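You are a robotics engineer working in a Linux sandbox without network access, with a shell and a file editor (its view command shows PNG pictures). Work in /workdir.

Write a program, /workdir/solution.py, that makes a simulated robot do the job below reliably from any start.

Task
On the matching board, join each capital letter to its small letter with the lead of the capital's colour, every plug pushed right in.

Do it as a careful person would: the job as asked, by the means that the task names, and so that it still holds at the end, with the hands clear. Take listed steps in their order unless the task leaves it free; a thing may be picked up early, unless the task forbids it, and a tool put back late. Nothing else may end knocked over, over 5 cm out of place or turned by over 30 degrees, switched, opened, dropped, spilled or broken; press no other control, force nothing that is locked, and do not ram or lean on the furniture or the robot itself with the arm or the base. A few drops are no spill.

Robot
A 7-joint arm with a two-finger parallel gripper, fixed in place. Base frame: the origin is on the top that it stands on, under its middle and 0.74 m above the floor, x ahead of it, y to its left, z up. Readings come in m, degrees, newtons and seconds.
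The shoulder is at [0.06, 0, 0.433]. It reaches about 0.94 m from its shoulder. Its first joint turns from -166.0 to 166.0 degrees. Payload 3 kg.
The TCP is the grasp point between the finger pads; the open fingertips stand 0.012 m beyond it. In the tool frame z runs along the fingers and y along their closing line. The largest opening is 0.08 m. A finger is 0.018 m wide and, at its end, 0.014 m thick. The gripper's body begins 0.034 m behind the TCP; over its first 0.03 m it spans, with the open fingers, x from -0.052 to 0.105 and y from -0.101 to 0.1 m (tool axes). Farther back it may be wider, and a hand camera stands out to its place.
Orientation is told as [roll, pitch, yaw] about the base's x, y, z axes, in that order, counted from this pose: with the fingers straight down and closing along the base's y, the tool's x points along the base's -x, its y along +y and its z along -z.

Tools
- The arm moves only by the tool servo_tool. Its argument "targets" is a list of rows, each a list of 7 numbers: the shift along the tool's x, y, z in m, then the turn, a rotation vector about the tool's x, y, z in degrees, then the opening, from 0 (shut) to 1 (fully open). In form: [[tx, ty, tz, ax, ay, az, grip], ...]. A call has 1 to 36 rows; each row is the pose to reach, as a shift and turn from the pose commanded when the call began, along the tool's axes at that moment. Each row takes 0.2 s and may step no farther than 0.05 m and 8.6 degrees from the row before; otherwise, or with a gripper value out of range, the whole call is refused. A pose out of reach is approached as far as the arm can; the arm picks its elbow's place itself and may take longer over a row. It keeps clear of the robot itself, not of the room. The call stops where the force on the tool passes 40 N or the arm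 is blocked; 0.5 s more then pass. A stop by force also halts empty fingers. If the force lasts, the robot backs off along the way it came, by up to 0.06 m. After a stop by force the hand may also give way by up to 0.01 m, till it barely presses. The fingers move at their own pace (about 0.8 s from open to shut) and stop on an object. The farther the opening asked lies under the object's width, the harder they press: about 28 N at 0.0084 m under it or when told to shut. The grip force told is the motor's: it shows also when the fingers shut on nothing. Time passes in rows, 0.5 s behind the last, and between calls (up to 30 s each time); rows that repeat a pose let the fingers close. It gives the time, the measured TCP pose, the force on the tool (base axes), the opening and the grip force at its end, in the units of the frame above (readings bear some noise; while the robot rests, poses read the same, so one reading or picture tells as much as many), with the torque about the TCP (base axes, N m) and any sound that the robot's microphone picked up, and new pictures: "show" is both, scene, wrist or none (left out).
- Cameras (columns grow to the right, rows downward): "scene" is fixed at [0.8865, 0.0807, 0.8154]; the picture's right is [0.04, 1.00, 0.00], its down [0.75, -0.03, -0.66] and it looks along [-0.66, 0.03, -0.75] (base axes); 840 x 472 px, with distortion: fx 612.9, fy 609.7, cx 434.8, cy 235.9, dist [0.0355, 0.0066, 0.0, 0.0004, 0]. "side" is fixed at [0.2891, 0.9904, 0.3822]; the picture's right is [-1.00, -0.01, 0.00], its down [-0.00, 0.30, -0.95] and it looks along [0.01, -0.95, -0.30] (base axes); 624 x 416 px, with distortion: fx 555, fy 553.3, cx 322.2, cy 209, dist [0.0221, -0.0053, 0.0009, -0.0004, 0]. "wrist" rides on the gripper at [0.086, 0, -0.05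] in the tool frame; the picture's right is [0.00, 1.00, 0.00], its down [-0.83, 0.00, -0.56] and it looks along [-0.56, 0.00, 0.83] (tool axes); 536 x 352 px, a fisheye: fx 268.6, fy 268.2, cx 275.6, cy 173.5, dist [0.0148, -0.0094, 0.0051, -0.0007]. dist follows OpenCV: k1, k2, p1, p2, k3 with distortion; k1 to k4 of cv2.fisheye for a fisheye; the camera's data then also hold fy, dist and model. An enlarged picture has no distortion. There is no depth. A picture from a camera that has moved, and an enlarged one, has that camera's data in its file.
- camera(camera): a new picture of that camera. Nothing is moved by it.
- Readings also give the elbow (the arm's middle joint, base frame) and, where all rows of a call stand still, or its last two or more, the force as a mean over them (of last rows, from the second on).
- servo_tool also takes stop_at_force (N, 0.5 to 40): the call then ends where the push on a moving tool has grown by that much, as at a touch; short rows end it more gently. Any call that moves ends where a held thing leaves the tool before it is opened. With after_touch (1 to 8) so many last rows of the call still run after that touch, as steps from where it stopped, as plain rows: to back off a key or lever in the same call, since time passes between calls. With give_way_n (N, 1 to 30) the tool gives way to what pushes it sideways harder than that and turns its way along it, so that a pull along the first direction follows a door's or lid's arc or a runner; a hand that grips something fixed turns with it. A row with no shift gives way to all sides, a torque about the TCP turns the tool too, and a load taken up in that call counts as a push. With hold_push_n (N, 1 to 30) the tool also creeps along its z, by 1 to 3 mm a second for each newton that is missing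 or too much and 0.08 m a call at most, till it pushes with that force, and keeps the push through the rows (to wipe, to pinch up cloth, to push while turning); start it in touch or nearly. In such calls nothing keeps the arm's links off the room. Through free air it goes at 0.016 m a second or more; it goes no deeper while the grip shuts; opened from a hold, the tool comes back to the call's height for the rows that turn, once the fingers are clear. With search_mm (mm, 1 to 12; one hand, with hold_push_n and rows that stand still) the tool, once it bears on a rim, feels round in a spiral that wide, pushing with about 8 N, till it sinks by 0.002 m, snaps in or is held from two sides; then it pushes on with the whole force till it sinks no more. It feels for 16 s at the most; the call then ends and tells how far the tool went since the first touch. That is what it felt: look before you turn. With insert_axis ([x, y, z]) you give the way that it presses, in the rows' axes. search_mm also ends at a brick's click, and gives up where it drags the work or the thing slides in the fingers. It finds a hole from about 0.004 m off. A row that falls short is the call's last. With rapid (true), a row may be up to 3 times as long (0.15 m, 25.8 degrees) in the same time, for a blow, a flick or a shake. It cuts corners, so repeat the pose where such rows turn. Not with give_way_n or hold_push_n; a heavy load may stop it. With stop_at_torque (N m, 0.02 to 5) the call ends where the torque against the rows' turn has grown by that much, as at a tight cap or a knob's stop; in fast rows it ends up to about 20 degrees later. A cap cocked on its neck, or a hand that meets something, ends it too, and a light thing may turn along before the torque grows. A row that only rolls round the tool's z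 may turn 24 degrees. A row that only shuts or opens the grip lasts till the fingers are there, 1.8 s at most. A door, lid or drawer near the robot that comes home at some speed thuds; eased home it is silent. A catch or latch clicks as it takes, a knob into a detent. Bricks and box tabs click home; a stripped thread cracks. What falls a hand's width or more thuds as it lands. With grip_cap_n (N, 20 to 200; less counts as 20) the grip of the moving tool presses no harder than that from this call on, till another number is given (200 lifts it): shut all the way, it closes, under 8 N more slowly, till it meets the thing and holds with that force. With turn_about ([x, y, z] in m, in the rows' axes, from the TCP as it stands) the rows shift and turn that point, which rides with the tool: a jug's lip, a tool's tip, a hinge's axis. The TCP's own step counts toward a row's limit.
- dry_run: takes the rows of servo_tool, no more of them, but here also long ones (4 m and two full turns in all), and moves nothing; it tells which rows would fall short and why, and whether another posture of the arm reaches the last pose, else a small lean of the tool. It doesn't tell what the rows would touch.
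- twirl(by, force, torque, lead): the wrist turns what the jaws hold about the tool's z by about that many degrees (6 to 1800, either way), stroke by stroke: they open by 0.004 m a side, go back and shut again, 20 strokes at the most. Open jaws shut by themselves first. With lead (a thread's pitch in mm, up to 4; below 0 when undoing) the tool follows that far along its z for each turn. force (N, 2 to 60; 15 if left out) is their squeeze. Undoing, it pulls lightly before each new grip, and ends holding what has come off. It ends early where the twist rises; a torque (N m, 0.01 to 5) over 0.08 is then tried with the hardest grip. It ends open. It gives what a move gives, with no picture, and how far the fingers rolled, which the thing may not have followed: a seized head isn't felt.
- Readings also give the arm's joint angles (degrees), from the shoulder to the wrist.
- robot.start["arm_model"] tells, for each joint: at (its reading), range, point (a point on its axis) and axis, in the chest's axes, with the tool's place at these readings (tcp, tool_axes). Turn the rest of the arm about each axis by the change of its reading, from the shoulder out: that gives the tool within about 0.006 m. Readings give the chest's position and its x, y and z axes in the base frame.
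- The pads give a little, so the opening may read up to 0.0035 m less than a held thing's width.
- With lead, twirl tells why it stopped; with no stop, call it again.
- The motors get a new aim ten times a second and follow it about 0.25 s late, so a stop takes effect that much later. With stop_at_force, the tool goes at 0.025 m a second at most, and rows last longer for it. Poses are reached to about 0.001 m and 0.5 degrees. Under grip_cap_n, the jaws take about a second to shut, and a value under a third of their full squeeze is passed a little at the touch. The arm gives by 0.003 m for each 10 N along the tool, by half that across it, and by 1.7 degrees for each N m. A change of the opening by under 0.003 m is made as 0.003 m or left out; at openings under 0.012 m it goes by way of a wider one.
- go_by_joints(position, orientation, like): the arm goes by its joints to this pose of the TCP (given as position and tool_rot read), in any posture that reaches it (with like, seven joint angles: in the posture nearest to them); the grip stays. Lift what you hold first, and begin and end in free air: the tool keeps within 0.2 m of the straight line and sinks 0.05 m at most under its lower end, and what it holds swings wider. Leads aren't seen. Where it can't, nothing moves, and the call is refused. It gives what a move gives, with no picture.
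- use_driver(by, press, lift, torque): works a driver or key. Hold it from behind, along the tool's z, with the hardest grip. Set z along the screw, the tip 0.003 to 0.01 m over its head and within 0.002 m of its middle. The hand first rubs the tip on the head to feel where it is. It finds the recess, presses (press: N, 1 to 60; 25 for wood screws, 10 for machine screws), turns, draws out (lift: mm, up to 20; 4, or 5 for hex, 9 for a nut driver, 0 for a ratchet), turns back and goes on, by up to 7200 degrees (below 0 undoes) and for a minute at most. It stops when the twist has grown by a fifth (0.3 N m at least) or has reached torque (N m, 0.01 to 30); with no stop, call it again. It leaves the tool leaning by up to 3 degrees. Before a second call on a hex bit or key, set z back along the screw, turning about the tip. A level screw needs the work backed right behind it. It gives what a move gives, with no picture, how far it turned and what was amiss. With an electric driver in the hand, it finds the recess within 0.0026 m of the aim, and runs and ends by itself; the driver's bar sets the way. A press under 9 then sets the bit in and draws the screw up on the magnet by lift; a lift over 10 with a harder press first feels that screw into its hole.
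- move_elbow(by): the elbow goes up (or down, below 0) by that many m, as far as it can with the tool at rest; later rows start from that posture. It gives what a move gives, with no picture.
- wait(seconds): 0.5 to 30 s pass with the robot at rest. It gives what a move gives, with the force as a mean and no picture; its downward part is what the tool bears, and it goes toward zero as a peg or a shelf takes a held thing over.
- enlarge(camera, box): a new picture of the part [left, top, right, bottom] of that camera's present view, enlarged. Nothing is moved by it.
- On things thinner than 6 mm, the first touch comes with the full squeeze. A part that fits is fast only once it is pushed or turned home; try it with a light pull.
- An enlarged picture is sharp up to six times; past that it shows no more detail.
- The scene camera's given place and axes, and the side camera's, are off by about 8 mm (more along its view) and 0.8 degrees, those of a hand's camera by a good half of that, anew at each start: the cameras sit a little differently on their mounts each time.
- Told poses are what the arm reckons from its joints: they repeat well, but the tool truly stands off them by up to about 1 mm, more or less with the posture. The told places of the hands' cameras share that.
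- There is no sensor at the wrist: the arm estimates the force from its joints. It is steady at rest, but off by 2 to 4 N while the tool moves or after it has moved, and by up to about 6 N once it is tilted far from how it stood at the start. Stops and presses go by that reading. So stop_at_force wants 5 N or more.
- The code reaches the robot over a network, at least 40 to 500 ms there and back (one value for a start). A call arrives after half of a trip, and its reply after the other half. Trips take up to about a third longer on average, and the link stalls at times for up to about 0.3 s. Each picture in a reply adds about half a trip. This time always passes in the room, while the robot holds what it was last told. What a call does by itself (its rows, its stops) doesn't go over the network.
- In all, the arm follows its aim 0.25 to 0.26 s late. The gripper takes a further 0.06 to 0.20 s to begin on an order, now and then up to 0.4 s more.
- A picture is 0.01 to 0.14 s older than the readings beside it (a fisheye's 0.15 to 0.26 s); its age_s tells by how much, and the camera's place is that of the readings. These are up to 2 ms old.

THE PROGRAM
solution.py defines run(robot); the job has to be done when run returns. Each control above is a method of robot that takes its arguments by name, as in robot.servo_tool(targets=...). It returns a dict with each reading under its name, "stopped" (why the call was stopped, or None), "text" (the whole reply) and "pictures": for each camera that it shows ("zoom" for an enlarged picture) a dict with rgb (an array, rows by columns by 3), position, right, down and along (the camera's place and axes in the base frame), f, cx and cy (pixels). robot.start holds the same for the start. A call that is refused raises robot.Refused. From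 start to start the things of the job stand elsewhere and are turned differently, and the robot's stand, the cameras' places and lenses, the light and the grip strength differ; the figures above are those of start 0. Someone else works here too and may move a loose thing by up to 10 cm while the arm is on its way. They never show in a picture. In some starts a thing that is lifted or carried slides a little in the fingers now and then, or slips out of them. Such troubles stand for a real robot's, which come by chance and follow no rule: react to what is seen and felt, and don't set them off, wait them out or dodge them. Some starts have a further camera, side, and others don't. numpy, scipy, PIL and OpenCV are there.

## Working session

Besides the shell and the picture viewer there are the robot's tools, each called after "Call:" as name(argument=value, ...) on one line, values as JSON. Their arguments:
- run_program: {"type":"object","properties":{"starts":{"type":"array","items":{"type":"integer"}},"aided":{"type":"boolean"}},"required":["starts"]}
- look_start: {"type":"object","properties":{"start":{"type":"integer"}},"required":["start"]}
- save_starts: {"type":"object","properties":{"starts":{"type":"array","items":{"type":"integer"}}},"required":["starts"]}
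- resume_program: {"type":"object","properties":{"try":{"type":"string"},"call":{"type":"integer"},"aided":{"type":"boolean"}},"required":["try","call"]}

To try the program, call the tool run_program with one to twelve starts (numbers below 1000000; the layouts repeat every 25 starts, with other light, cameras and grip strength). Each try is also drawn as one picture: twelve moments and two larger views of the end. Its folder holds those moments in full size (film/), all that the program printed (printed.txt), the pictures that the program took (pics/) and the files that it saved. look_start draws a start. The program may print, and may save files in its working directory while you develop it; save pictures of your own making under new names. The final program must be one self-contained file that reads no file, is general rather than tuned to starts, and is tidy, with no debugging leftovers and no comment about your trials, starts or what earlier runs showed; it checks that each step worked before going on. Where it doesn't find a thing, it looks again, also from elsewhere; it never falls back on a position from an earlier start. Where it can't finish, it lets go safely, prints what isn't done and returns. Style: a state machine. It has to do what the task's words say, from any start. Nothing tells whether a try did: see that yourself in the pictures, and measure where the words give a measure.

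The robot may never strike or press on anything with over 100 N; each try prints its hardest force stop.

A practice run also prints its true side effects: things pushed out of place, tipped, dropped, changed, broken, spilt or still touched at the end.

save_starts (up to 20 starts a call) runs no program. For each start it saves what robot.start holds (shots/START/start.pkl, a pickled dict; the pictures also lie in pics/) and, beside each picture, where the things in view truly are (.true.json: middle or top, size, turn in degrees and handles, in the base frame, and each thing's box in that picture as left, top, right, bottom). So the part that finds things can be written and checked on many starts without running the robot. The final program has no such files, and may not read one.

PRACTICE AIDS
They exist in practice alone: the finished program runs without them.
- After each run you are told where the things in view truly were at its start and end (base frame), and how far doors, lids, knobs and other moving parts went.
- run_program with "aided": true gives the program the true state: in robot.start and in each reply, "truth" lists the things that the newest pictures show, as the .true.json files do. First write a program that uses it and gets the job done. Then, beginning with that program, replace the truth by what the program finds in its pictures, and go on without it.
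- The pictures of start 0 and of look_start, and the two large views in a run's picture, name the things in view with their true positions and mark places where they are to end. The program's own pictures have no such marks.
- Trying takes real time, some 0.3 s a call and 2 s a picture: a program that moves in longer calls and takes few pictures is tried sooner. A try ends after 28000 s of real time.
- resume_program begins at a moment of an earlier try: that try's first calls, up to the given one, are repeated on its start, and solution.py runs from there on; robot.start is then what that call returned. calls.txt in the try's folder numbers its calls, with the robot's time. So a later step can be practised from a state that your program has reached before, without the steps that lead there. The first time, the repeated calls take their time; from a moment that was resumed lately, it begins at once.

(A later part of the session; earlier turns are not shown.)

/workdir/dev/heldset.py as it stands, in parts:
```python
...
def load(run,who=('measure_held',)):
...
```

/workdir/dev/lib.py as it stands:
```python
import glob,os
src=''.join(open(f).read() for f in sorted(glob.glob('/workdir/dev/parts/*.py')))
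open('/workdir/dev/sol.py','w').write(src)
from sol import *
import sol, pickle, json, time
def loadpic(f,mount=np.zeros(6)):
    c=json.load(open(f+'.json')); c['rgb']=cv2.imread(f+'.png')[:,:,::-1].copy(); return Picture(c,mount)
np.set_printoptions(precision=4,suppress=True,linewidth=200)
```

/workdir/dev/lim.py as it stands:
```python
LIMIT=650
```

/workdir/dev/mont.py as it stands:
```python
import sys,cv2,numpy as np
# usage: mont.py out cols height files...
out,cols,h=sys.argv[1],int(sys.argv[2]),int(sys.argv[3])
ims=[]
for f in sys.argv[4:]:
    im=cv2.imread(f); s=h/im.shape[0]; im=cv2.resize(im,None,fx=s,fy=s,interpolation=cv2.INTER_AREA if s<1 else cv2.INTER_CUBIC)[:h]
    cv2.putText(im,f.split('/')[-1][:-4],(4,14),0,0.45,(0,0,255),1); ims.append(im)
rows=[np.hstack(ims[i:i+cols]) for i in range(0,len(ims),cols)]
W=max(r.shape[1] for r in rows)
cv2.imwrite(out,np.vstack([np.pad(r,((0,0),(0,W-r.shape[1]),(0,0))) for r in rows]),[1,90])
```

Call:
run_program(starts=[0,1,6], aided=true)

```text
start 0: the program ran to its end; ended at 662 s after 345 calls; force stops 1, the hardest at 75 N; side effects: lead green is still touched; picture: runs/018_start0/film.png
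truly, at the start (base frame, m): pink lead middle [0.193, -0.039, 0.004]; pink plug middle [0.275, -0.122, 0.006], turned 33.0 degrees; pink plug middle [0.24, -0.144, 0.007], turned 30.0 degrees; yellow lead middle [0.33, -0.099, 0.004]; yellow plug middle [0.372, -0.208, 0.006], turned 9.0 degrees; yellow plug middle [0.331, -0.214, 0.007], turned 7.0 degrees; green lead middle [0.514, -0.084, 0.004]; green plug middle [0.496, -0.199, 0.006], turned -21.0 degrees; green plug middle [0.457, -0.184, 0.007], turned -23.0 degrees; blue lead middle [0.51, 0.348, 0.004]; blue plug middle [0.404, 0.396, 0.006], turned -126.0 degrees; blue plug middle [0.428, 0.429, 0.007], turned -128.0 degrees; matching board middle [0.332, 0.162, 0.02], turned 98.0 degrees
truly, at the end (base frame, m): pink lead middle [0.193, -0.039, 0.004]; pink plug middle [0.275, -0.122, 0.006], turned 33.0 degrees; pink plug middle [0.24, -0.144, 0.007], turned 30.0 degrees; yellow lead middle [0.33, -0.099, 0.004]; yellow plug middle [0.372, -0.208, 0.006], turned 9.0 degrees; yellow plug middle [0.331, -0.214, 0.007], turned 7.0 degrees; green lead middle [0.518, -0.082, 0.015]; green plug middle [0.498, -0.194, 0.006], turned -27.0 degrees; green plug middle [0.457, -0.181, 0.006], turned -23.0 degrees; blue lead middle [0.122, 0.404, 0.03]; blue plug middle [0.121, 0.551, 0.008], turned -34.0 degrees; blue plug middle [0.031, 0.338, 0.052], turned 163.0 degrees
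p 
     grasp cost 4.8 yaw -157 lean 0 open 0.023 -> (b [-0.005  0.345  0.041] az-157 dip-1) [ 97  23  -1 159 -19  -2 -88]
     #235 STOP 13: dF as much as was ask [-0.0049, 0.3461, 0.0525] F [0.3, -0.7, -0.8]
     descend False dz 0.0134
#235 t459 back_off 
#236 t462 seek blue>D
#236 t462 seek green>C
     near (g [0.071 0.268 0.041] az-69 dip-7) +5
#247 t480 grasp 
     grasp cost 4.8 yaw -261 lean 20 open 0.027 -> None [ 58  22  19 154 -32  28   9]
#254 t490 back_off 
#255 t494 seek green>C
     near (g [0.071 0.268 0.042] az-69 dip-7) +5
#265 t507 grasp 
     grasp cost 5.8 yaw -69 lean -30 open 0.023 -> None [  62   25   20  148  -34   42 -176]
#273 t524 back_off 
#274 t528 seek green>C
     near (g [0.07  0.268 0.041] az-68 dip-4) (g [0.061 0.293 0.039] az118 dip-18) +5
#285 t548 grasp 
     grasp cost 5.4 yaw -242 lean 20 open 0.023 -> None [ 41  28  37 151 -56  37  13]
#292 t559 back_off 
#293 t563 seek green>C
     near (g [0.071 0.268 0.041] az-69 dip-6) +6
#303 t578 grasp 
     grasp cost 6.4 yaw -93 lean -30 open 0.032 -> None [  56   27   30  149  -20   39 -160]
#311 t594 back_off 
#312 t598 seek green>C
     near (g [0.07  0.268 0.042] az-71 dip-14) (g [0.06  0.293 0.039] az116 dip-10) +4
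#323 t619 grasp 
     #326 SHORT can: row 12 (row 12: the arm would meet [4.1, -19.4, 101.8, 165.1, 36.8, 25.2, 118.9] [0.0574, 0.305, 0.1718] F [-1.9, -0.3, 0.3]
#326 t631 back_off 
     #327 SHORT can: row 2 (row 2: the arm would meet th[5.6, -19.5, 100.2, 165.2, 36.5, 25.6, 119.0] [0.0576, 0.3046, 0.1734] F [-1.3, 0.4, 0.4]
#327 t632 seek green>C
     #328 SHORT can: row 1 (row 1: the arm would meet th[5.6, -19.5, 100.2, 165.2, 36.5, 25.6, 119.0] [0.0577, 0.3047, 0.1734] F [-1.2, 0.5, 0.2]
     #331 SHORT can: row 1 (row 1: the arm would meet th[5.6, -19.5, 100.2, 165.2, 36.5, 25.6, 119.0] [0.0577, 0.3047, 0.1734] F [-1.1, 0.6, 0.2]
     #333 SHORT can: row 1 (row 1: the arm would meet th[5.6, -19.5, 100.2, 165.2, 36.5, 25.6, 119.0] [0.0577, 0.3047, 0.1734] F [-1.2, 0.6, 0.2]
solution.py:492: RuntimeWarning: invalid value encountered in sqrt
  points.append(plug.at(backs) + radii[:, None] * (side * across * np.sqrt(1 - lean ** 2) + near * lean))
     near (g [ 0.506 -0.212  0.002] az-53 dip14) (g [ 0.468 -0.211  0.003] az-57 dip15) +0
#334 t636 grasp 
     grasp cost 10.2 yaw -223 lean 0 open 0.014 CORD -> (g [ 0.548 -0.018  0.002] az-43 dip0) [-151  -40  157  130   51   19 -176]
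LIMIT
real 717 seated [] {('seek', 3): 9, ('regain', 3): 2, ('seek', 2): 6}

start 1: the program ran to its end; ended at 661 s after 351 calls; force stops 0; side effects: match board is still touched; picture: runs/018_start1/film.png
truly, at the start (base frame, m): pink lead middle [0.218, -0.094, 0.004]; pink plug middle [0.296, -0.181, 0.006], turned 31.0 degrees; pink plug middle [0.26, -0.202, 0.007], turned 28.0 degrees; yellow lead middle [0.361, -0.153, 0.004]; yellow plug middle [0.366, -0.269, 0.006], turned -9.0 degrees; yellow plug middle [0.325, -0.262, 0.007], turned -12.0 degrees; green lead middle [0.469, -0.13, 0.004]; green plug middle [0.478, -0.246, 0.006], turned -7.0 degrees; green plug middle [0.437, -0.241, 0.007], turned -9.0 degrees; blue lead middle [0.526, 0.396, 0.003]; blue plug middle [0.423, 0.343, 0.006], turned -73.0 degrees; blue plug middle [0.412, 0.382, 0.006], turned -75.0 degrees; matching board middle [0.288, 0.193, 0.02], turned 89.0 degrees
truly, at the end (base frame, m): pink lead middle [0.218, -0.094, 0.004]; pink plug middle [0.296, -0.181, 0.006], turned 31.0 degrees; pink plug middle [0.26, -0.202, 0.007], turned 28.0 degrees; yellow lead middle [0.361, -0.153, 0.004]; yellow plug middle [0.366, -0.269, 0.006], turned -9.0 degrees; yellow plug middle [0.325, -0.262, 0.007], turned -12.0 degrees; green lead middle [0.195, 0.34, 0.027]; green plug middle [0.128, 0.417, 0.049], turned -128.0 degrees; green plug middle [0.149, 0.441, 0.048], turned -152.0 degrees; blue lead middle [0.363, 0.363, 0.018]; blue plug middle [0.272, 0.27, 0.006], turned 94.0 degrees; blue plug middle [0.343, 0.492, 0.006], turned 7.0 degrees; matching board middle [0.045, 0.468, 0.02], turned 117.0 degrees
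ean 50 open 0.023 -> None [ 79  25 -10 149 -97  45  -7]
#164 t317 back_off 
#165 t321 seek blue>D
     near (b [0.274 0.27  0.006] az-176 dip1) (b [0.288 0.269 0.006] az-7 dip1) +0
#176 t337 grasp 
     grasp cost 1.8 yaw 28 lean 50 open 0.032 -> (b [0.274 0.27  0.006] az-176 dip4) [ 62  35 -16 127  23  71  -2]
     descend True dz -0.0024
#191 t360 let_go 
#192 t361 back_off 
#193 t365 seek blue>D
     near (b [0.274 0.27  0.006] az-176 dip1) (b [0.288 0.269 0.005] az-8 dip2) +0
#203 t378 grasp 
     grasp cost 1.8 yaw -20 lean 50 open 0.032 -> (b [0.274 0.27  0.008] az-175 dip4) [ 36  28  -1 139  48  58  12]
     descend True dz -0.0019
#213 t396 let_go 
#214 t398 back_off 
#215 t401 seek blue>D
     near (b [0.273 0.27  0.006] az-176 dip1) +0
#223 t412 grasp 
     grasp cost 0.6 yaw 4 lean 50 open 0.023 -> (b [0.274 0.27  0.007] az-176 dip2) [ 37  31   2 133  28  63  11]
     descend True dz -0.0034
#233 t430 let_go 
#234 t432 back_off 
#235 t436 seek blue>D
     near (b [0.273 0.27  0.006] az-176 dip2) +0
#243 t447 grasp 
     grasp cost 4.2 yaw 4 lean 20 open 0.023 -> (b [0.275 0.27  0.006] az-176 dip1) [ 41  19   8 152  27  25  18]
     descend True dz -0.0028
#255 t467 let_go 
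#256 t468 back_off 
#257 t472 seek blue>D
#257 t472 seek green>C
     near (g [ 0.437 -0.24   0.007] az-97 dip-3) (g [ 0.478 -0.245  0.006] az-97 dip0) +4
#265 t484 grasp 
     grasp cost 0.0 yaw 83 lean 50 open 0.023 -> (g [ 0.478 -0.245  0.006] az-97 dip1) [  6  42 -23 129 -79  35 -18]
     held True a47.4 grip[-6.8  0.   5.7] tilt 92.6 true 93 gap 0.0111
#283 t514 carry 
     turn 0 [  61   20  -23  146   37   59 -176]
#289 t535 align 
#290 t535 regain_board 
#292 t539 relay 
     #299 STOP 7: dF as much as was aske [0.1355, 0.4051, 0.0549] F [0.6, 0.8, 3.1]
#299 t561 let_go 
#300 t563 back_off 
#301 t566 seek green>C
     near (g [0.15  0.439 0.047] az122 dip-8) (g [0.129 0.415 0.05 ] az132 dip19) +4
#311 t581 grasp 
     grasp cost 6.8 yaw -98 lean 20 open 0.042 -> (g [0.15  0.438 0.047] az123 dip-6) [  48   33   19  132 -132    5  -69]
     descend False dz 0.0074
#326 t610 back_off 
#327 t613 seek green>C
     #329 JUMP [0.2037, 0.3947, 0.3498] F [-2.3, 0.1, 0.1]
     near (g [0.15  0.439 0.048] az122 dip-8) (g [0.129 0.415 0.051] az133 dip19) +4
#338 t635 grasp 
     grasp cost 6.9 yaw -113 lean 0 open 0.058 -> (g [0.15  0.439 0.048] az124 dip-6) [  60   28   13  142  -27   12 -150]
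     descend False dz 0.0042
LIMIT
real 693 seated [] {('seek', 3): 9, ('seek', 2): 3}

start 6: the program ran to its end; ended at 652 s after 329 calls; force stops 0; side effects: none; picture: runs/018_start6/film.png
truly, at the start (base frame, m): pink lead middle [0.126, -0.359, 0.004]; pink plug middle [0.213, -0.436, 0.006], turned 37.0 degrees; pink plug middle [0.18, -0.461, 0.007], turned 34.0 degrees; yellow lead middle [0.435, -0.378, 0.008]; yellow plug middle [0.462, -0.492, 0.006], turned 5.0 degrees; yellow plug middle [0.419, -0.492, 0.006], turned -1.0 degrees; green lead middle [0.431, -0.474, 0.004]; green plug middle [0.403, -0.587, 0.006], turned -24.0 degrees; green plug middle [0.367, -0.571, 0.006], turned -24.0 degrees; blue lead middle [0.326, 0.011, 0.004]; blue plug middle [0.21, 0.001, 0.006], turned -97.0 degrees; blue plug middle [0.215, 0.042, 0.007], turned -99.0 degrees; matching board middle [0.296, -0.204, 0.02], turned 92.0 degrees
truly, at the end (base frame, m): pink lead middle [0.126, -0.359, 0.004]; pink plug middle [0.213, -0.436, 0.006], turned 37.0 degrees; pink plug middle [0.18, -0.461, 0.007], turned 34.0 degrees; yellow lead middle [0.206, -0.02, 0.014]; yellow plug middle [0.306, 0.007, 0.006], turned 137.0 degrees; yellow plug middle [0.235, -0.124, 0.006], turned 16.0 degrees; green lead middle [-0.113, 0.406, 0.018]; green plug middle [-0.039, 0.316, 0.007], turned -167.0 degrees; green plug middle [-0.058, 0.337, 0.006], turned -177.0 degrees; blue lead middle [0.158, 0.328, 0.057]; blue plug middle [0.062, 0.224, 0.009], turned -4.0 degrees; blue plug middle [0.198, 0.451, 0.053], turned 123.0 degrees; matching board middle [0.191, 0.35, 0.02], turned 74.0 degrees
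 
#180 t333 seek blue>D
     near (b [ 0.213 -0.077  0.01 ] az-160 dip23) +0
#189 t344 grasp 
#189 t344 seek blue>D
#189 t344 seek green>C
     #197 SHORT can: row 6 (row 6: the arm is stretched;[-55.5, 65.1, -16.8, 30.0, 11.5, 119.6, -6.4] [0.3813, -0.5856, 0.3263] F [0.9, 1.2, 1.1]
     #198 JUMP [0.2626, -0.3683, 0.3499] F [0.8, -2.0, 1.8]
     near (g [ 0.369 -0.57   0.006] az-114 dip1) (g [ 0.405 -0.586  0.006] az-113 dip2) +2
#199 t362 grasp 
     grasp cost 0.6 yaw 55 lean 50 open 0.027 -> (g [ 0.405 -0.586  0.005] az-114 dip1) [-45  56  -7  92 -71  46 -43]
     held True a50.1 grip[-7.3 -0.2  6.5] tilt 89.9 true 90 gap 0.0109
#212 t386 carry 
     turn 0 [  -9   15   -5  151    9   53 -181]
#217 t406 align 
     held True a49.5 grip[-7.3 -0.2  6.5] tilt 0.8 true 1 gap 0.0109
#222 t411 enter 
     held True a48.4 grip[-7.  -0.2  6.4] tilt 1.1 true 0 gap 0.0109
     tip [-0.3 -1.  -3. ]
#227 t417 push 
     #228 heard snap [0.3231, -0.0544, 0.059] F [-1.9, 0.4, 28.3]
     tip [ -0.3  -0.8 -18.4]
#229 t422 release 
     stands None [0.314, -0.051, 0.052]
#233 t428 seek green>C
     near (g [0.255 0.242 0.01 ] az127 dip22) +2
#242 t443 grasp 
     grasp cost 0.0 yaw -53 lean 50 open 0.023 -> (g [0.254 0.243 0.01 ] az128 dip23) [-16  41  40 153  64  25   7]
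     held True a47.7 grip[-3.9 -0.1 10.7] tilt 92.3 true 92 gap 0.0105
#258 t469 carry 
     #264 heard pop [0.2857, 0.3373, 0.4801] F [0.0, -0.2, 0.5]
     turn 0 [  16   18  -29  149   18   59 -187]
#267 t505 align 
#268 t505 regain_board 
#270 t508 carry 
     turn 0 [  77   22  -17  141   65   54 -160]
#278 t540 align 
     held True a25.9 grip[-11.2  -0.2  15.4] tilt 21.7 true 39 gap 0.0105
#280 t540 relay 
     #290 STOP 9: dF as much as was aske [-0.0964, 0.3661, 0.0192] F [1.1, 0.5, 3.9]
#290 t574 let_go 
#291 t575 back_off 
#292 t578 seek green>C
     near (g [-0.104  0.364  0.007] az-171 dip-7) (g [-0.107  0.395  0.005] az-165 dip0) +0
#300 t591 grasp 
     grasp cost 7.2 yaw 62 lean 0 open 0.014 CORD -> (g [-0.069  0.42   0.002] az-118 dip0) [113  33  -2 143  17   5  33]
#310 t611 relay 
     #312 STOP 6: the arm was blocked (arm near the robot's body); the [-0.1676, 0.425, 0.0536] F [1.4, -0.6, 0.5]
     #318 STOP 6: dF as much as was aske [-0.0627, 0.353, 0.0239] F [0.9, -0.4, 2.9]
#318 t633 let_go 
#319 t634 back_off 
#320 t638 seek green>C
     near (g [-0.038  0.317  0.007] az-82 dip6) (g [-0.057  0.338  0.006] az-87 dip-2) +1
LIMIT
real 997 seated [] {('seek', 3): 9, ('seek', 2): 4}
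```

```bash
cd /workdir/dev; for s in 0 1 6; do echo == $s; grep -m1 -B22 -A3 stands ../runs/018_start$s/printed.txt | cut -c1-150 | tail -16; done; python3 - <<'EOF'
from heldset import *
D=sum([load('018_start%d'%s,('height_of',)) for s in (0,1,6)],[]); print([(e['n'],e['file'][-12:]) for e in D])
import os; os.system('python3 mont.py ../v/a.jpg 5 300 '+' '.join(e['file'] for e in D))
EOF
```

```text
== 0
#38 t62 carry 
     turn 0 [  45   25   -7  135   26   64 -172]
#43 t82 align 
     held True a43.8 grip[-6.9  0.1  5.6] tilt 1.7 true 2 gap 0.0106
#48 t87 enter 
     held True a43.3 grip[-6.9  0.1  5.6] tilt 1.0 true 1 gap 0.0106
     #53 STOP 11: dF as much as was ask [0.3042, 0.2577, 0.0745] F [-0.5, -0.2, -2.7]
     tip [ 0.  -0.4 -3.7]
#54 t95 push 
     #55 heard snap [0.3046, 0.258, 0.0572] F [-1.1, -5.1, 21.1]
     tip [ -0.2  -0.9 -19.6]
#56 t100 release 
     stands None [0.295, 0.256, 0.052]
#60 t106 seek blue>D
     near (b [0.152 0.453 0.005] az111 dip0) +0
#70 t122 grasp 
== 1
#55 t97 enter 
     held True a47.2 grip[-7.3 -0.   5.3] tilt 0.2 true 0 gap 0.0108
     #60 STOP 8: dF as much as was aske [0.2743, 0.2927, 0.0766] F [1.0, 1.8, 0.9]
     tip [ 0.3  2.2 -0.3]
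#60 t103 withdraw 
#61 t104 enter 
     held True a47.2 grip[-7.4 -0.   5.3] tilt 0.4 true 1 gap 0.0108
     #66 STOP 11: dF as much as was ask [0.278, 0.2927, 0.0751] F [0.7, -1.0, -0.6]
     tip [-0.2 -1.1 -3.6]
#67 t113 push 
     tip [  0.2  -3.  -20.6]
#69 t118 release 
     stands None [0.268, 0.292, 0.057]
#73 t124 seek blue>D
     near (b [0.088 0.473 0.007] az122 dip4) +0
#82 t140 grasp 
== 6
#40 t62 carry 
     turn 0 [  12   15  -28  156   -7   50 -190]
#46 t82 align 
     held True a50.0 grip[-7.1  0.1  5.3] tilt 0.8 true 5 gap 0.0109
#51 t87 enter 
     held True a43.7 grip[-7.4  0.   5.5] tilt 6.5 true 5 gap 0.0109
     #56 STOP 10: dF as much as was ask [0.2805, -0.1056, 0.0737] F [0.7, -0.3, 4.1]
     tip [-0.4 -0.2 -4.3]
#57 t95 push 
     #58 heard snap [0.2805, -0.1054, 0.0565] F [-3.2, -2.2, 33.3]
     tip [ -0.2  -0.2 -19.1]
#59 t99 release 
     stands None [0.271, -0.106, 0.052]
#63 t105 seek blue>D
     near (b [0.342 0.104 0.006] az53 dip1) +0
#73 t122 grasp 
[(58, '073_zoom.png'), (71, '091_zoom.png'), (61, '077_zoom.png'), (231, '272_zoom.png')]
```

View /workdir/v/a.jpg

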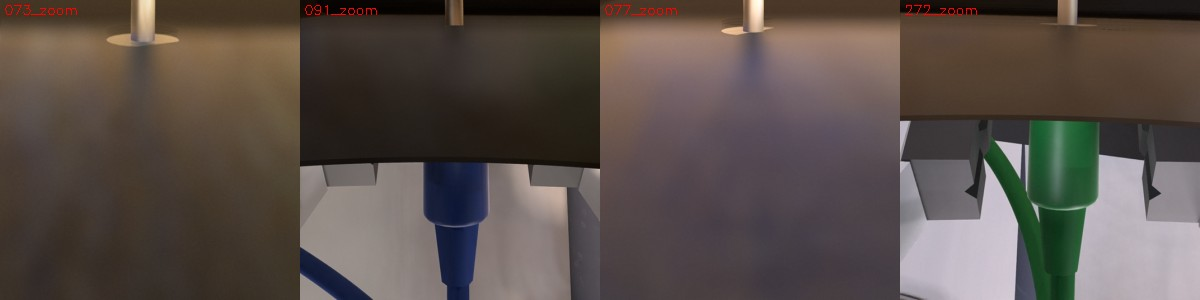

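```bash
cd /workdir && wc -l dev/parts/*.py dev/debug.py dev/lim.py && cat dev/mk.sh && cat dev/parts/10_head.py dev/parts/20_picture.py dev/parts/30_board.py
```

```text
  136 dev/parts/10_head.py
   77 dev/parts/20_picture.py
  121 dev/parts/30_board.py
   70 dev/parts/40_print.py
  235 dev/parts/50_plugs.py
   66 dev/parts/55_joints.py
  208 dev/parts/60_arm.py
  261 dev/parts/70_plan.py
  435 dev/parts/80_job.py
   87 dev/debug.py
    1 dev/lim.py
 1697 total
#!/bin/sh
cd /workdir/dev; cat parts/*.py debug.py $@ > ../solution.py; python3 -m pyflakes ../solution.py 2>/dev/null; python3 -c "
import sys; sys.path.insert(0,'..'); import solution"
"""Join each capital on the matching board to its small letter with the lead of its colour.

A plug that lies on the table is gripped with the hand leaning along it, so that a quarter
turn of the hand stands it upright.  All measuring is done with the hand camera, which is
first calibrated on the board's sockets.  The capitals are plugged first, since the hand
passes low over the small letters' row on its way to them.  See class Job for the states.
"""
from collections import Counter
from dataclasses import dataclass, field, replace
from itertools import product

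import cv2
import numpy as np
from scipy import ndimage
from scipy.optimize import least_squares, linear_sum_assignment
from scipy.spatial.transform import Rotation, Slerp

UP = np.array([0.0, 0.0, 1.0])

# The robot.
TOOL_DOWN = np.diag([-1.0, 1.0, -1.0])
SHOULDER = np.array([0.06, 0.0, 0.433])
WRIST = 0.207               # behind the TCP
LINK_RADIUS = 0.05
WIDEST = 0.08
STAND_MIDDLE, STAND_HALF = np.array([-0.025, 0.047, 0.0]), np.array([0.175, 0.177, 0.10])
TRAVEL_HEIGHT = 0.26

# The board, in its own axes: u along the rows, v toward the capitals, origin on its face.
LETTERS = 'ABCD'
BOARD_MIDDLE = np.array([0.0, 0.002])
BOARD_HALF = np.array([0.14, 0.085])
BOARD_HEIGHT = 0.04
COLUMNS = np.array([-1.5, -0.5, 0.5, 1.5]) * 0.066
ROW_V = 0.024
SOCKETS = np.array([[u, v, 0.0] for v in (ROW_V, -ROW_V) for u in COLUMNS])
DISC_RADIUS = 0.008
TILE_V = 0.041
TILE_HALF = np.array([0.031, 0.037])

# A plug, measured back from its shoulder (where the pin leaves the barrel).
PIN = 0.014
BARREL = 0.028
RELIEF = 0.010
PLUG_RADIUS = 0.006
FACE_RADIUS = 0.0053        # the barrel's ends are chamfered
PIN_RADIUS = 0.00175
CORD_RADIUS = 0.002
TETHER = 0.265               # from a socket to its lead's free plug, with the cord drawn out

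# The grasp that can take a plug to its socket.
PICK_LEAN = 50.0            # the most that the hand can lean with its fingers on the table
GRIP_ANGLE = 54.0           # the best angle between the fingers and a line across the plug
GRIP_BACK = 0.0235
GRIP_POINT = np.array([-0.006, 0.0, 0.005])     # where that place of the plug lies in the tool's axes

HANG_HEIGHT = 0.48          # of the TCP, for a lead to hang clear of the board
HOVER = 0.07                # of the pin over its socket, for the first look
PROBES = (0.0, -0.002, 0.002, -0.0035, 0.001)   # where the hole is felt for, toward the hand
MOST_TRIES = 8              # at one plug


# ----------------------------------------------------------------------------- geometry

def unit(v):
    return np.asarray(v, float) / np.maximum(np.linalg.norm(v, axis=-1, keepdims=True), 1e-12)


def heading(degrees, dip=0.0):
    """The unit vector with this compass angle that points down by dip degrees."""
    a, d = np.radians(degrees), np.radians(dip)
    return np.array([np.cos(a) * np.cos(d), np.sin(a) * np.cos(d), -np.sin(d)])


def azimuth(v):
    return np.degrees(np.arctan2(v[1], v[0]))


def wrap(degrees):
    return (degrees + 180.0) % 360.0 - 180.0


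def turned(rotvec):
    return Rotation.from_rotvec(rotvec).as_matrix()


def level(p, z=0.0):
    return np.array([p[0], p[1], z])


def square(middle, half):
    return middle + half * np.array([[-1, -1, 0], [-1, 1, 0], [1, -1, 0], [1, 1, 0]])


def box_gap(points, middle, half):
    """How far points lie outside an upright box (below 0 inside)."""
    over = np.abs(points - middle) - half
    return np.linalg.norm(np.maximum(over, 0), axis=-1) + np.minimum(over.max(-1), 0)


def segment_gap(points, start, end):
    """How far points lie from a straight piece."""
    way = end - start
    part = np.clip((points - start) @ way / max(way @ way, 1e-12), 0.0, 1.0)
    return np.linalg.norm(points - start - part[..., None] * way, axis=-1)


def stand_gap(points):
    """How far points lie from the robot's base plate and the column on it."""
    return np.minimum(box_gap(points, STAND_MIDDLE, STAND_HALF) - 0.004, segment_gap(points, level(SHOULDER), SHOULDER) - 0.085)


@dataclass
class Frame:
    place: np.ndarray
    axes: np.ndarray

    def at(self, local):
        return self.place + np.asarray(local) @ self.axes.T

    def local(self, points):
        return (np.asarray(points) - self.place) @ self.axes

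    def shifted(self, way):
        return replace(self, place=self.place + way)

    def near(self, other, distance, degrees):
        angle = np.degrees(Rotation.from_matrix(self.axes.T @ other.axes).magnitude())
        return np.linalg.norm(self.place - other.place) < distance and angle < degrees

    def nudged(self, change):
        return replace(self, place=self.place + change[:3], axes=turned(change[3:6]) @ self.axes)


EYE = Frame(np.array([0.086, 0.0, -0.05]), Rotation.from_euler('zy', [90.0, -34.22], degrees=True).as_matrix())


# ----------------------------------------------------------------------------- pictures

class Picture:
    """An enlarged (pinhole) picture; mount is the camera's error on the hand."""

    def __init__(self, data, mount):
        self.rgb = np.asarray(data['rgb'], np.float32)
        self.f, self.centre = data['f'], np.array([data['cx'], data['cy']])
        self.told_place = np.array(data['position'], float)
        axes = np.column_stack([data['right'], data['down'], data['along']])
        self.told_axes = Rotation.from_matrix(axes).as_matrix()
        self.masks = {}
        self.remount(mount)

    def remount(self, mount):
        self.place = self.told_place + self.told_axes @ mount[:3]
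        self.axes = self.told_axes @ turned(mount[3:])

    def project(self, points):
        local = (np.asarray(points) - self.place) @ self.axes
        return self.centre + self.f * local[..., :2] / np.maximum(local[..., 2:], 1e-4)

    def shows(self, points, border=2):
        pixels = self.project(points)
        return np.all((pixels > border) & (pixels < np.array(self.rgb.shape[1::-1]) - 1 - border), -1)

    def ray(self, pixel):
        return unit(self.axes @ np.append((pixel - self.centre) / self.f, 1.0))

    def on_level(self, pixels, z):
        """Where the rays through these pixels come down to the height z."""
        rays = np.column_stack([(pixels - self.centre) / self.f, np.ones(len(pixels))]) @ self.axes.T
        return self.place + rays * ((z - self.place[2]) / np.minimum(rays[:, 2], -1e-3))[:, None]

    def pixel_size(self, point):
        return max((point - self.place) @ self.axes[:, 2], 0.02) / self.f

    def sample(self, points, image=None):
        """The picture's values at a 2-D array of points in space."""
        return pick(self.rgb if image is None else image, self.project(points))


def pick(image, pixels):
    pixels = pixels.astype(np.float32)
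    return cv2.remap(image, pixels[..., 0], pixels[..., 1], cv2.INTER_LINEAR, borderMode=cv2.BORDER_REPLICATE)


class Grid:
    """A level raster in the base frame: rows run along x, columns along y."""

    def __init__(self, low, high, step):
        self.low, self.step = np.array(low[:2], float), step
        self.x, self.y = np.meshgrid(np.arange(low[0], high[0], step), np.arange(low[1], high[1], step),
                                     indexing='ij')

    def points(self, z):
        return np.stack([self.x, self.y, np.full_like(self.x, z)], -1)

    def point(self, row, column, z=0.0):
        return np.array([self.x[row, column], self.y[row, column], z])

    def read(self, image, points, outside=0.0):
        cells = (np.asarray(points)[..., :2].reshape(-1, 2) - self.low) / self.step
        values = ndimage.map_coordinates(image, cells.T, order=1, cval=outside, output=np.float32)
        return values.reshape(np.shape(points)[:-1])


def chroma(rgb):
    """Colour without brightness, as two numbers; dark pixels are drawn toward grey."""
    r, g, b = np.moveaxis(rgb, -1, 0)
    return np.stack([r - g, (r + g - 2 * b) * 0.577], -1) / (r + g + b + 25.0)[..., None]


def shifted(image, cells):
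    return cv2.warpAffine(image, np.float32([[1, 0, -cells[1]], [0, 1, -cells[0]]]), image.shape[1::-1])


# ----------------------------------------------------------------------------- the board

class Board(Frame):
    def socket(self, index):
        return self.at(SOCKETS[index])

    def gap(self, points):
        """How far points lie outside the board's outline, seen from above."""
        return box_gap(self.local(points)[..., :2], BOARD_MIDDLE, BOARD_HALF)

    def face(self, picture, middle, half, step):
        """A part of the print, upright and to scale."""
        u, v = np.meshgrid(np.arange(-half[0], half[0] + step / 2, step), np.arange(half[1], -half[1] - step / 2, -step))
        return picture.sample(self.at(np.stack([middle[0] + u, middle[1] + v, 0 * u], -1)))


def spot_board(picture):
    """The board's rough place: a row of four vivid tiles beside a row of white ones."""
    grid = Grid((0.05, -0.8), (0.75, 0.8), 0.004)
    points = grid.points(BOARD_HEIGHT)
    seen = picture.shows(points)
    rgb = picture.sample(points)
    colour = chroma(rgb)
    light = rgb.sum(-1)
    warm = seen & (colour[..., 1] > 0.12)
    if warm.sum() < 500:
        return None
    wood = np.median(colour[warm], axis=0)
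    along = np.clip(colour @ wood / (wood @ wood), 0.0, 1.15)
    vivid = np.clip(np.linalg.norm(colour - along[..., None] * wood, axis=-1) / 0.1, 0, 1) * seen
    white = np.clip(1.6 - 2 * along, 0, 1) * (1 - vivid) * (light > 0.9 * np.median(light[warm])) * seen
    vivid, white = (cv2.GaussianBlur(m.astype(np.float32), (0, 0), 3.0) for m in (vivid, white))
    best = (0.0, None)
    for yaw in range(0, 360, 3):
        u, v = heading(yaw)[:2] / grid.step, heading(yaw + 90)[:2] / grid.step
        tiles = np.array([shifted(vivid, c * u + 0.04 * v) for c in COLUMNS])
        paper = np.array([shifted(white, c * u - 0.04 * v) for c in COLUMNS])
        score = (tiles.min(0) + tiles.mean(0)) * (paper.min(0) + paper.mean(0)) / 4
        row, column = np.unravel_index(score.argmax(), score.shape)
        if score[row, column] > best[0]:
            best = (score[row, column], Board(grid.point(row, column, BOARD_HEIGHT), turned(np.radians(yaw) * UP)))
    return best[1] if best[0] > 0.12 else None


def find_disc(picture, board, index, reach):
    """The middle of a socket's dark disc, in the board's axes, or None if it isn't plain to see."""
    middle = SOCKETS[index][:2].copy()
    if not picture.shows(board.socket(index)):
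        return None
    step = 0.0004
    value = board.face(picture, middle, [reach + 0.012] * 2, step).max(-1)
    radius = np.hypot(*np.meshgrid(*[np.arange(-29, 30) * step] * 2))
    ring = ((radius > 0.0035) & (radius < 0.0072)).astype(np.float32)
    around = ((radius > 0.009) & (radius < 0.0115)).astype(np.float32)
    match = cv2.matchTemplate(np.log(value + 20), around / around.sum() - ring / ring.sum(), cv2.TM_CCORR)
    row, column = np.unravel_index(match.argmax(), match.shape)
    if match[row, column] < 0.2:
        return None
    middle += np.array([column - (match.shape[1] - 1) / 2, (match.shape[0] - 1) / 2 - row]) * step
    angles = np.radians(np.arange(0, 360, 5))
    spokes = np.column_stack([np.cos(angles), np.sin(angles)])
    radii = np.arange(-0.003, 0.00301, 0.0001) + DISC_RADIUS
    for _ in range(2):
        flat = middle + spokes[:, None] * radii[:, None]
        points = board.at(np.concatenate([flat, 0 * flat[..., :1]], -1))
        profile = picture.sample(points).max(-1)
        dark, light = np.median(profile[:, :12], axis=1), np.median(profile[:, -12:], axis=1)
        share = np.clip((profile - dark[:, None]) / np.maximum(light - dark, 1)[:, None], 0, 1)
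        edge = radii[-1] + 0.00005 - share.sum(1) * 0.0001
        usable = (light > 1.3 * dark + 5) & (dark < 1.3 * np.percentile(dark, 30) + 10) & picture.shows(points).all(1)
        terms = np.column_stack([spokes, np.ones(len(spokes))])
        good = usable
        for limit in (0.0012, 0.0006, 0.0004, 0.0003):
            if good.sum() < 0.55 * len(spokes):
                return None
            circle = np.linalg.lstsq(terms[good], edge[good], rcond=None)[0]
            good = usable & (np.abs(terms @ circle - edge) < limit)
        middle += circle[:2]
    return np.append(middle, 0.0) if abs(circle[2] - DISC_RADIUS) < 0.001 else None


def sight_sockets(picture, board, indices, reach):
    """(picture, socket, pixel) for each of these sockets that the picture shows."""
    found = [(i, find_disc(picture, board, i, reach)) for i in indices]
    return [(picture, i, picture.project(board.at(disc))) for i, disc in found if disc is not None]


def sighting_errors(sightings, board):
    """How far, in mm across the view, the sockets are seen from where this board has them."""
    return np.array([(picture.project(board.socket(i)) - pixel) * picture.pixel_size(board.socket(i)) * 1000
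                     for picture, i, pixel in sightings])


def fit_board(sightings, board, slack=0.01):
    """The board's pose that fits the sightings best; it may move by about slack."""
    def errors(change):
        moved = board.nudged(change)
        tipped = moved.axes[:2, 2] / 0.01
        lifted = (moved.place[2] - BOARD_HEIGHT) / 0.002
        return np.concatenate([sighting_errors(sightings, moved).ravel() / 0.1, tipped, [lifted],
                               change[:2] / slack, [change[5] * 0.1 / slack]])

    return board.nudged(least_squares(errors, np.zeros(6), loss='soft_l1', f_scale=2.0, x_scale=0.001).x)


def calibrate(sightings, board):
    """The hand camera's error on its mount, and the board's pose, from views on all sides."""
    pictures = {picture for picture, _, _ in sightings}

    def errors(x):
        for picture in pictures:
            picture.remount(x[6:])
        moved = board.nudged(x[:6])
        return np.concatenate([sighting_errors(sightings, moved).ravel() / 0.3, x[6:9] / 0.006, x[9:] / 0.012,
                               [(moved.place[2] - BOARD_HEIGHT) / 0.002]])

    x = least_squares(errors, np.zeros(12), loss='soft_l1', f_scale=2.0, x_scale=0.001).x
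    errors(x)
    return x[6:], board.nudged(x[:6])
```

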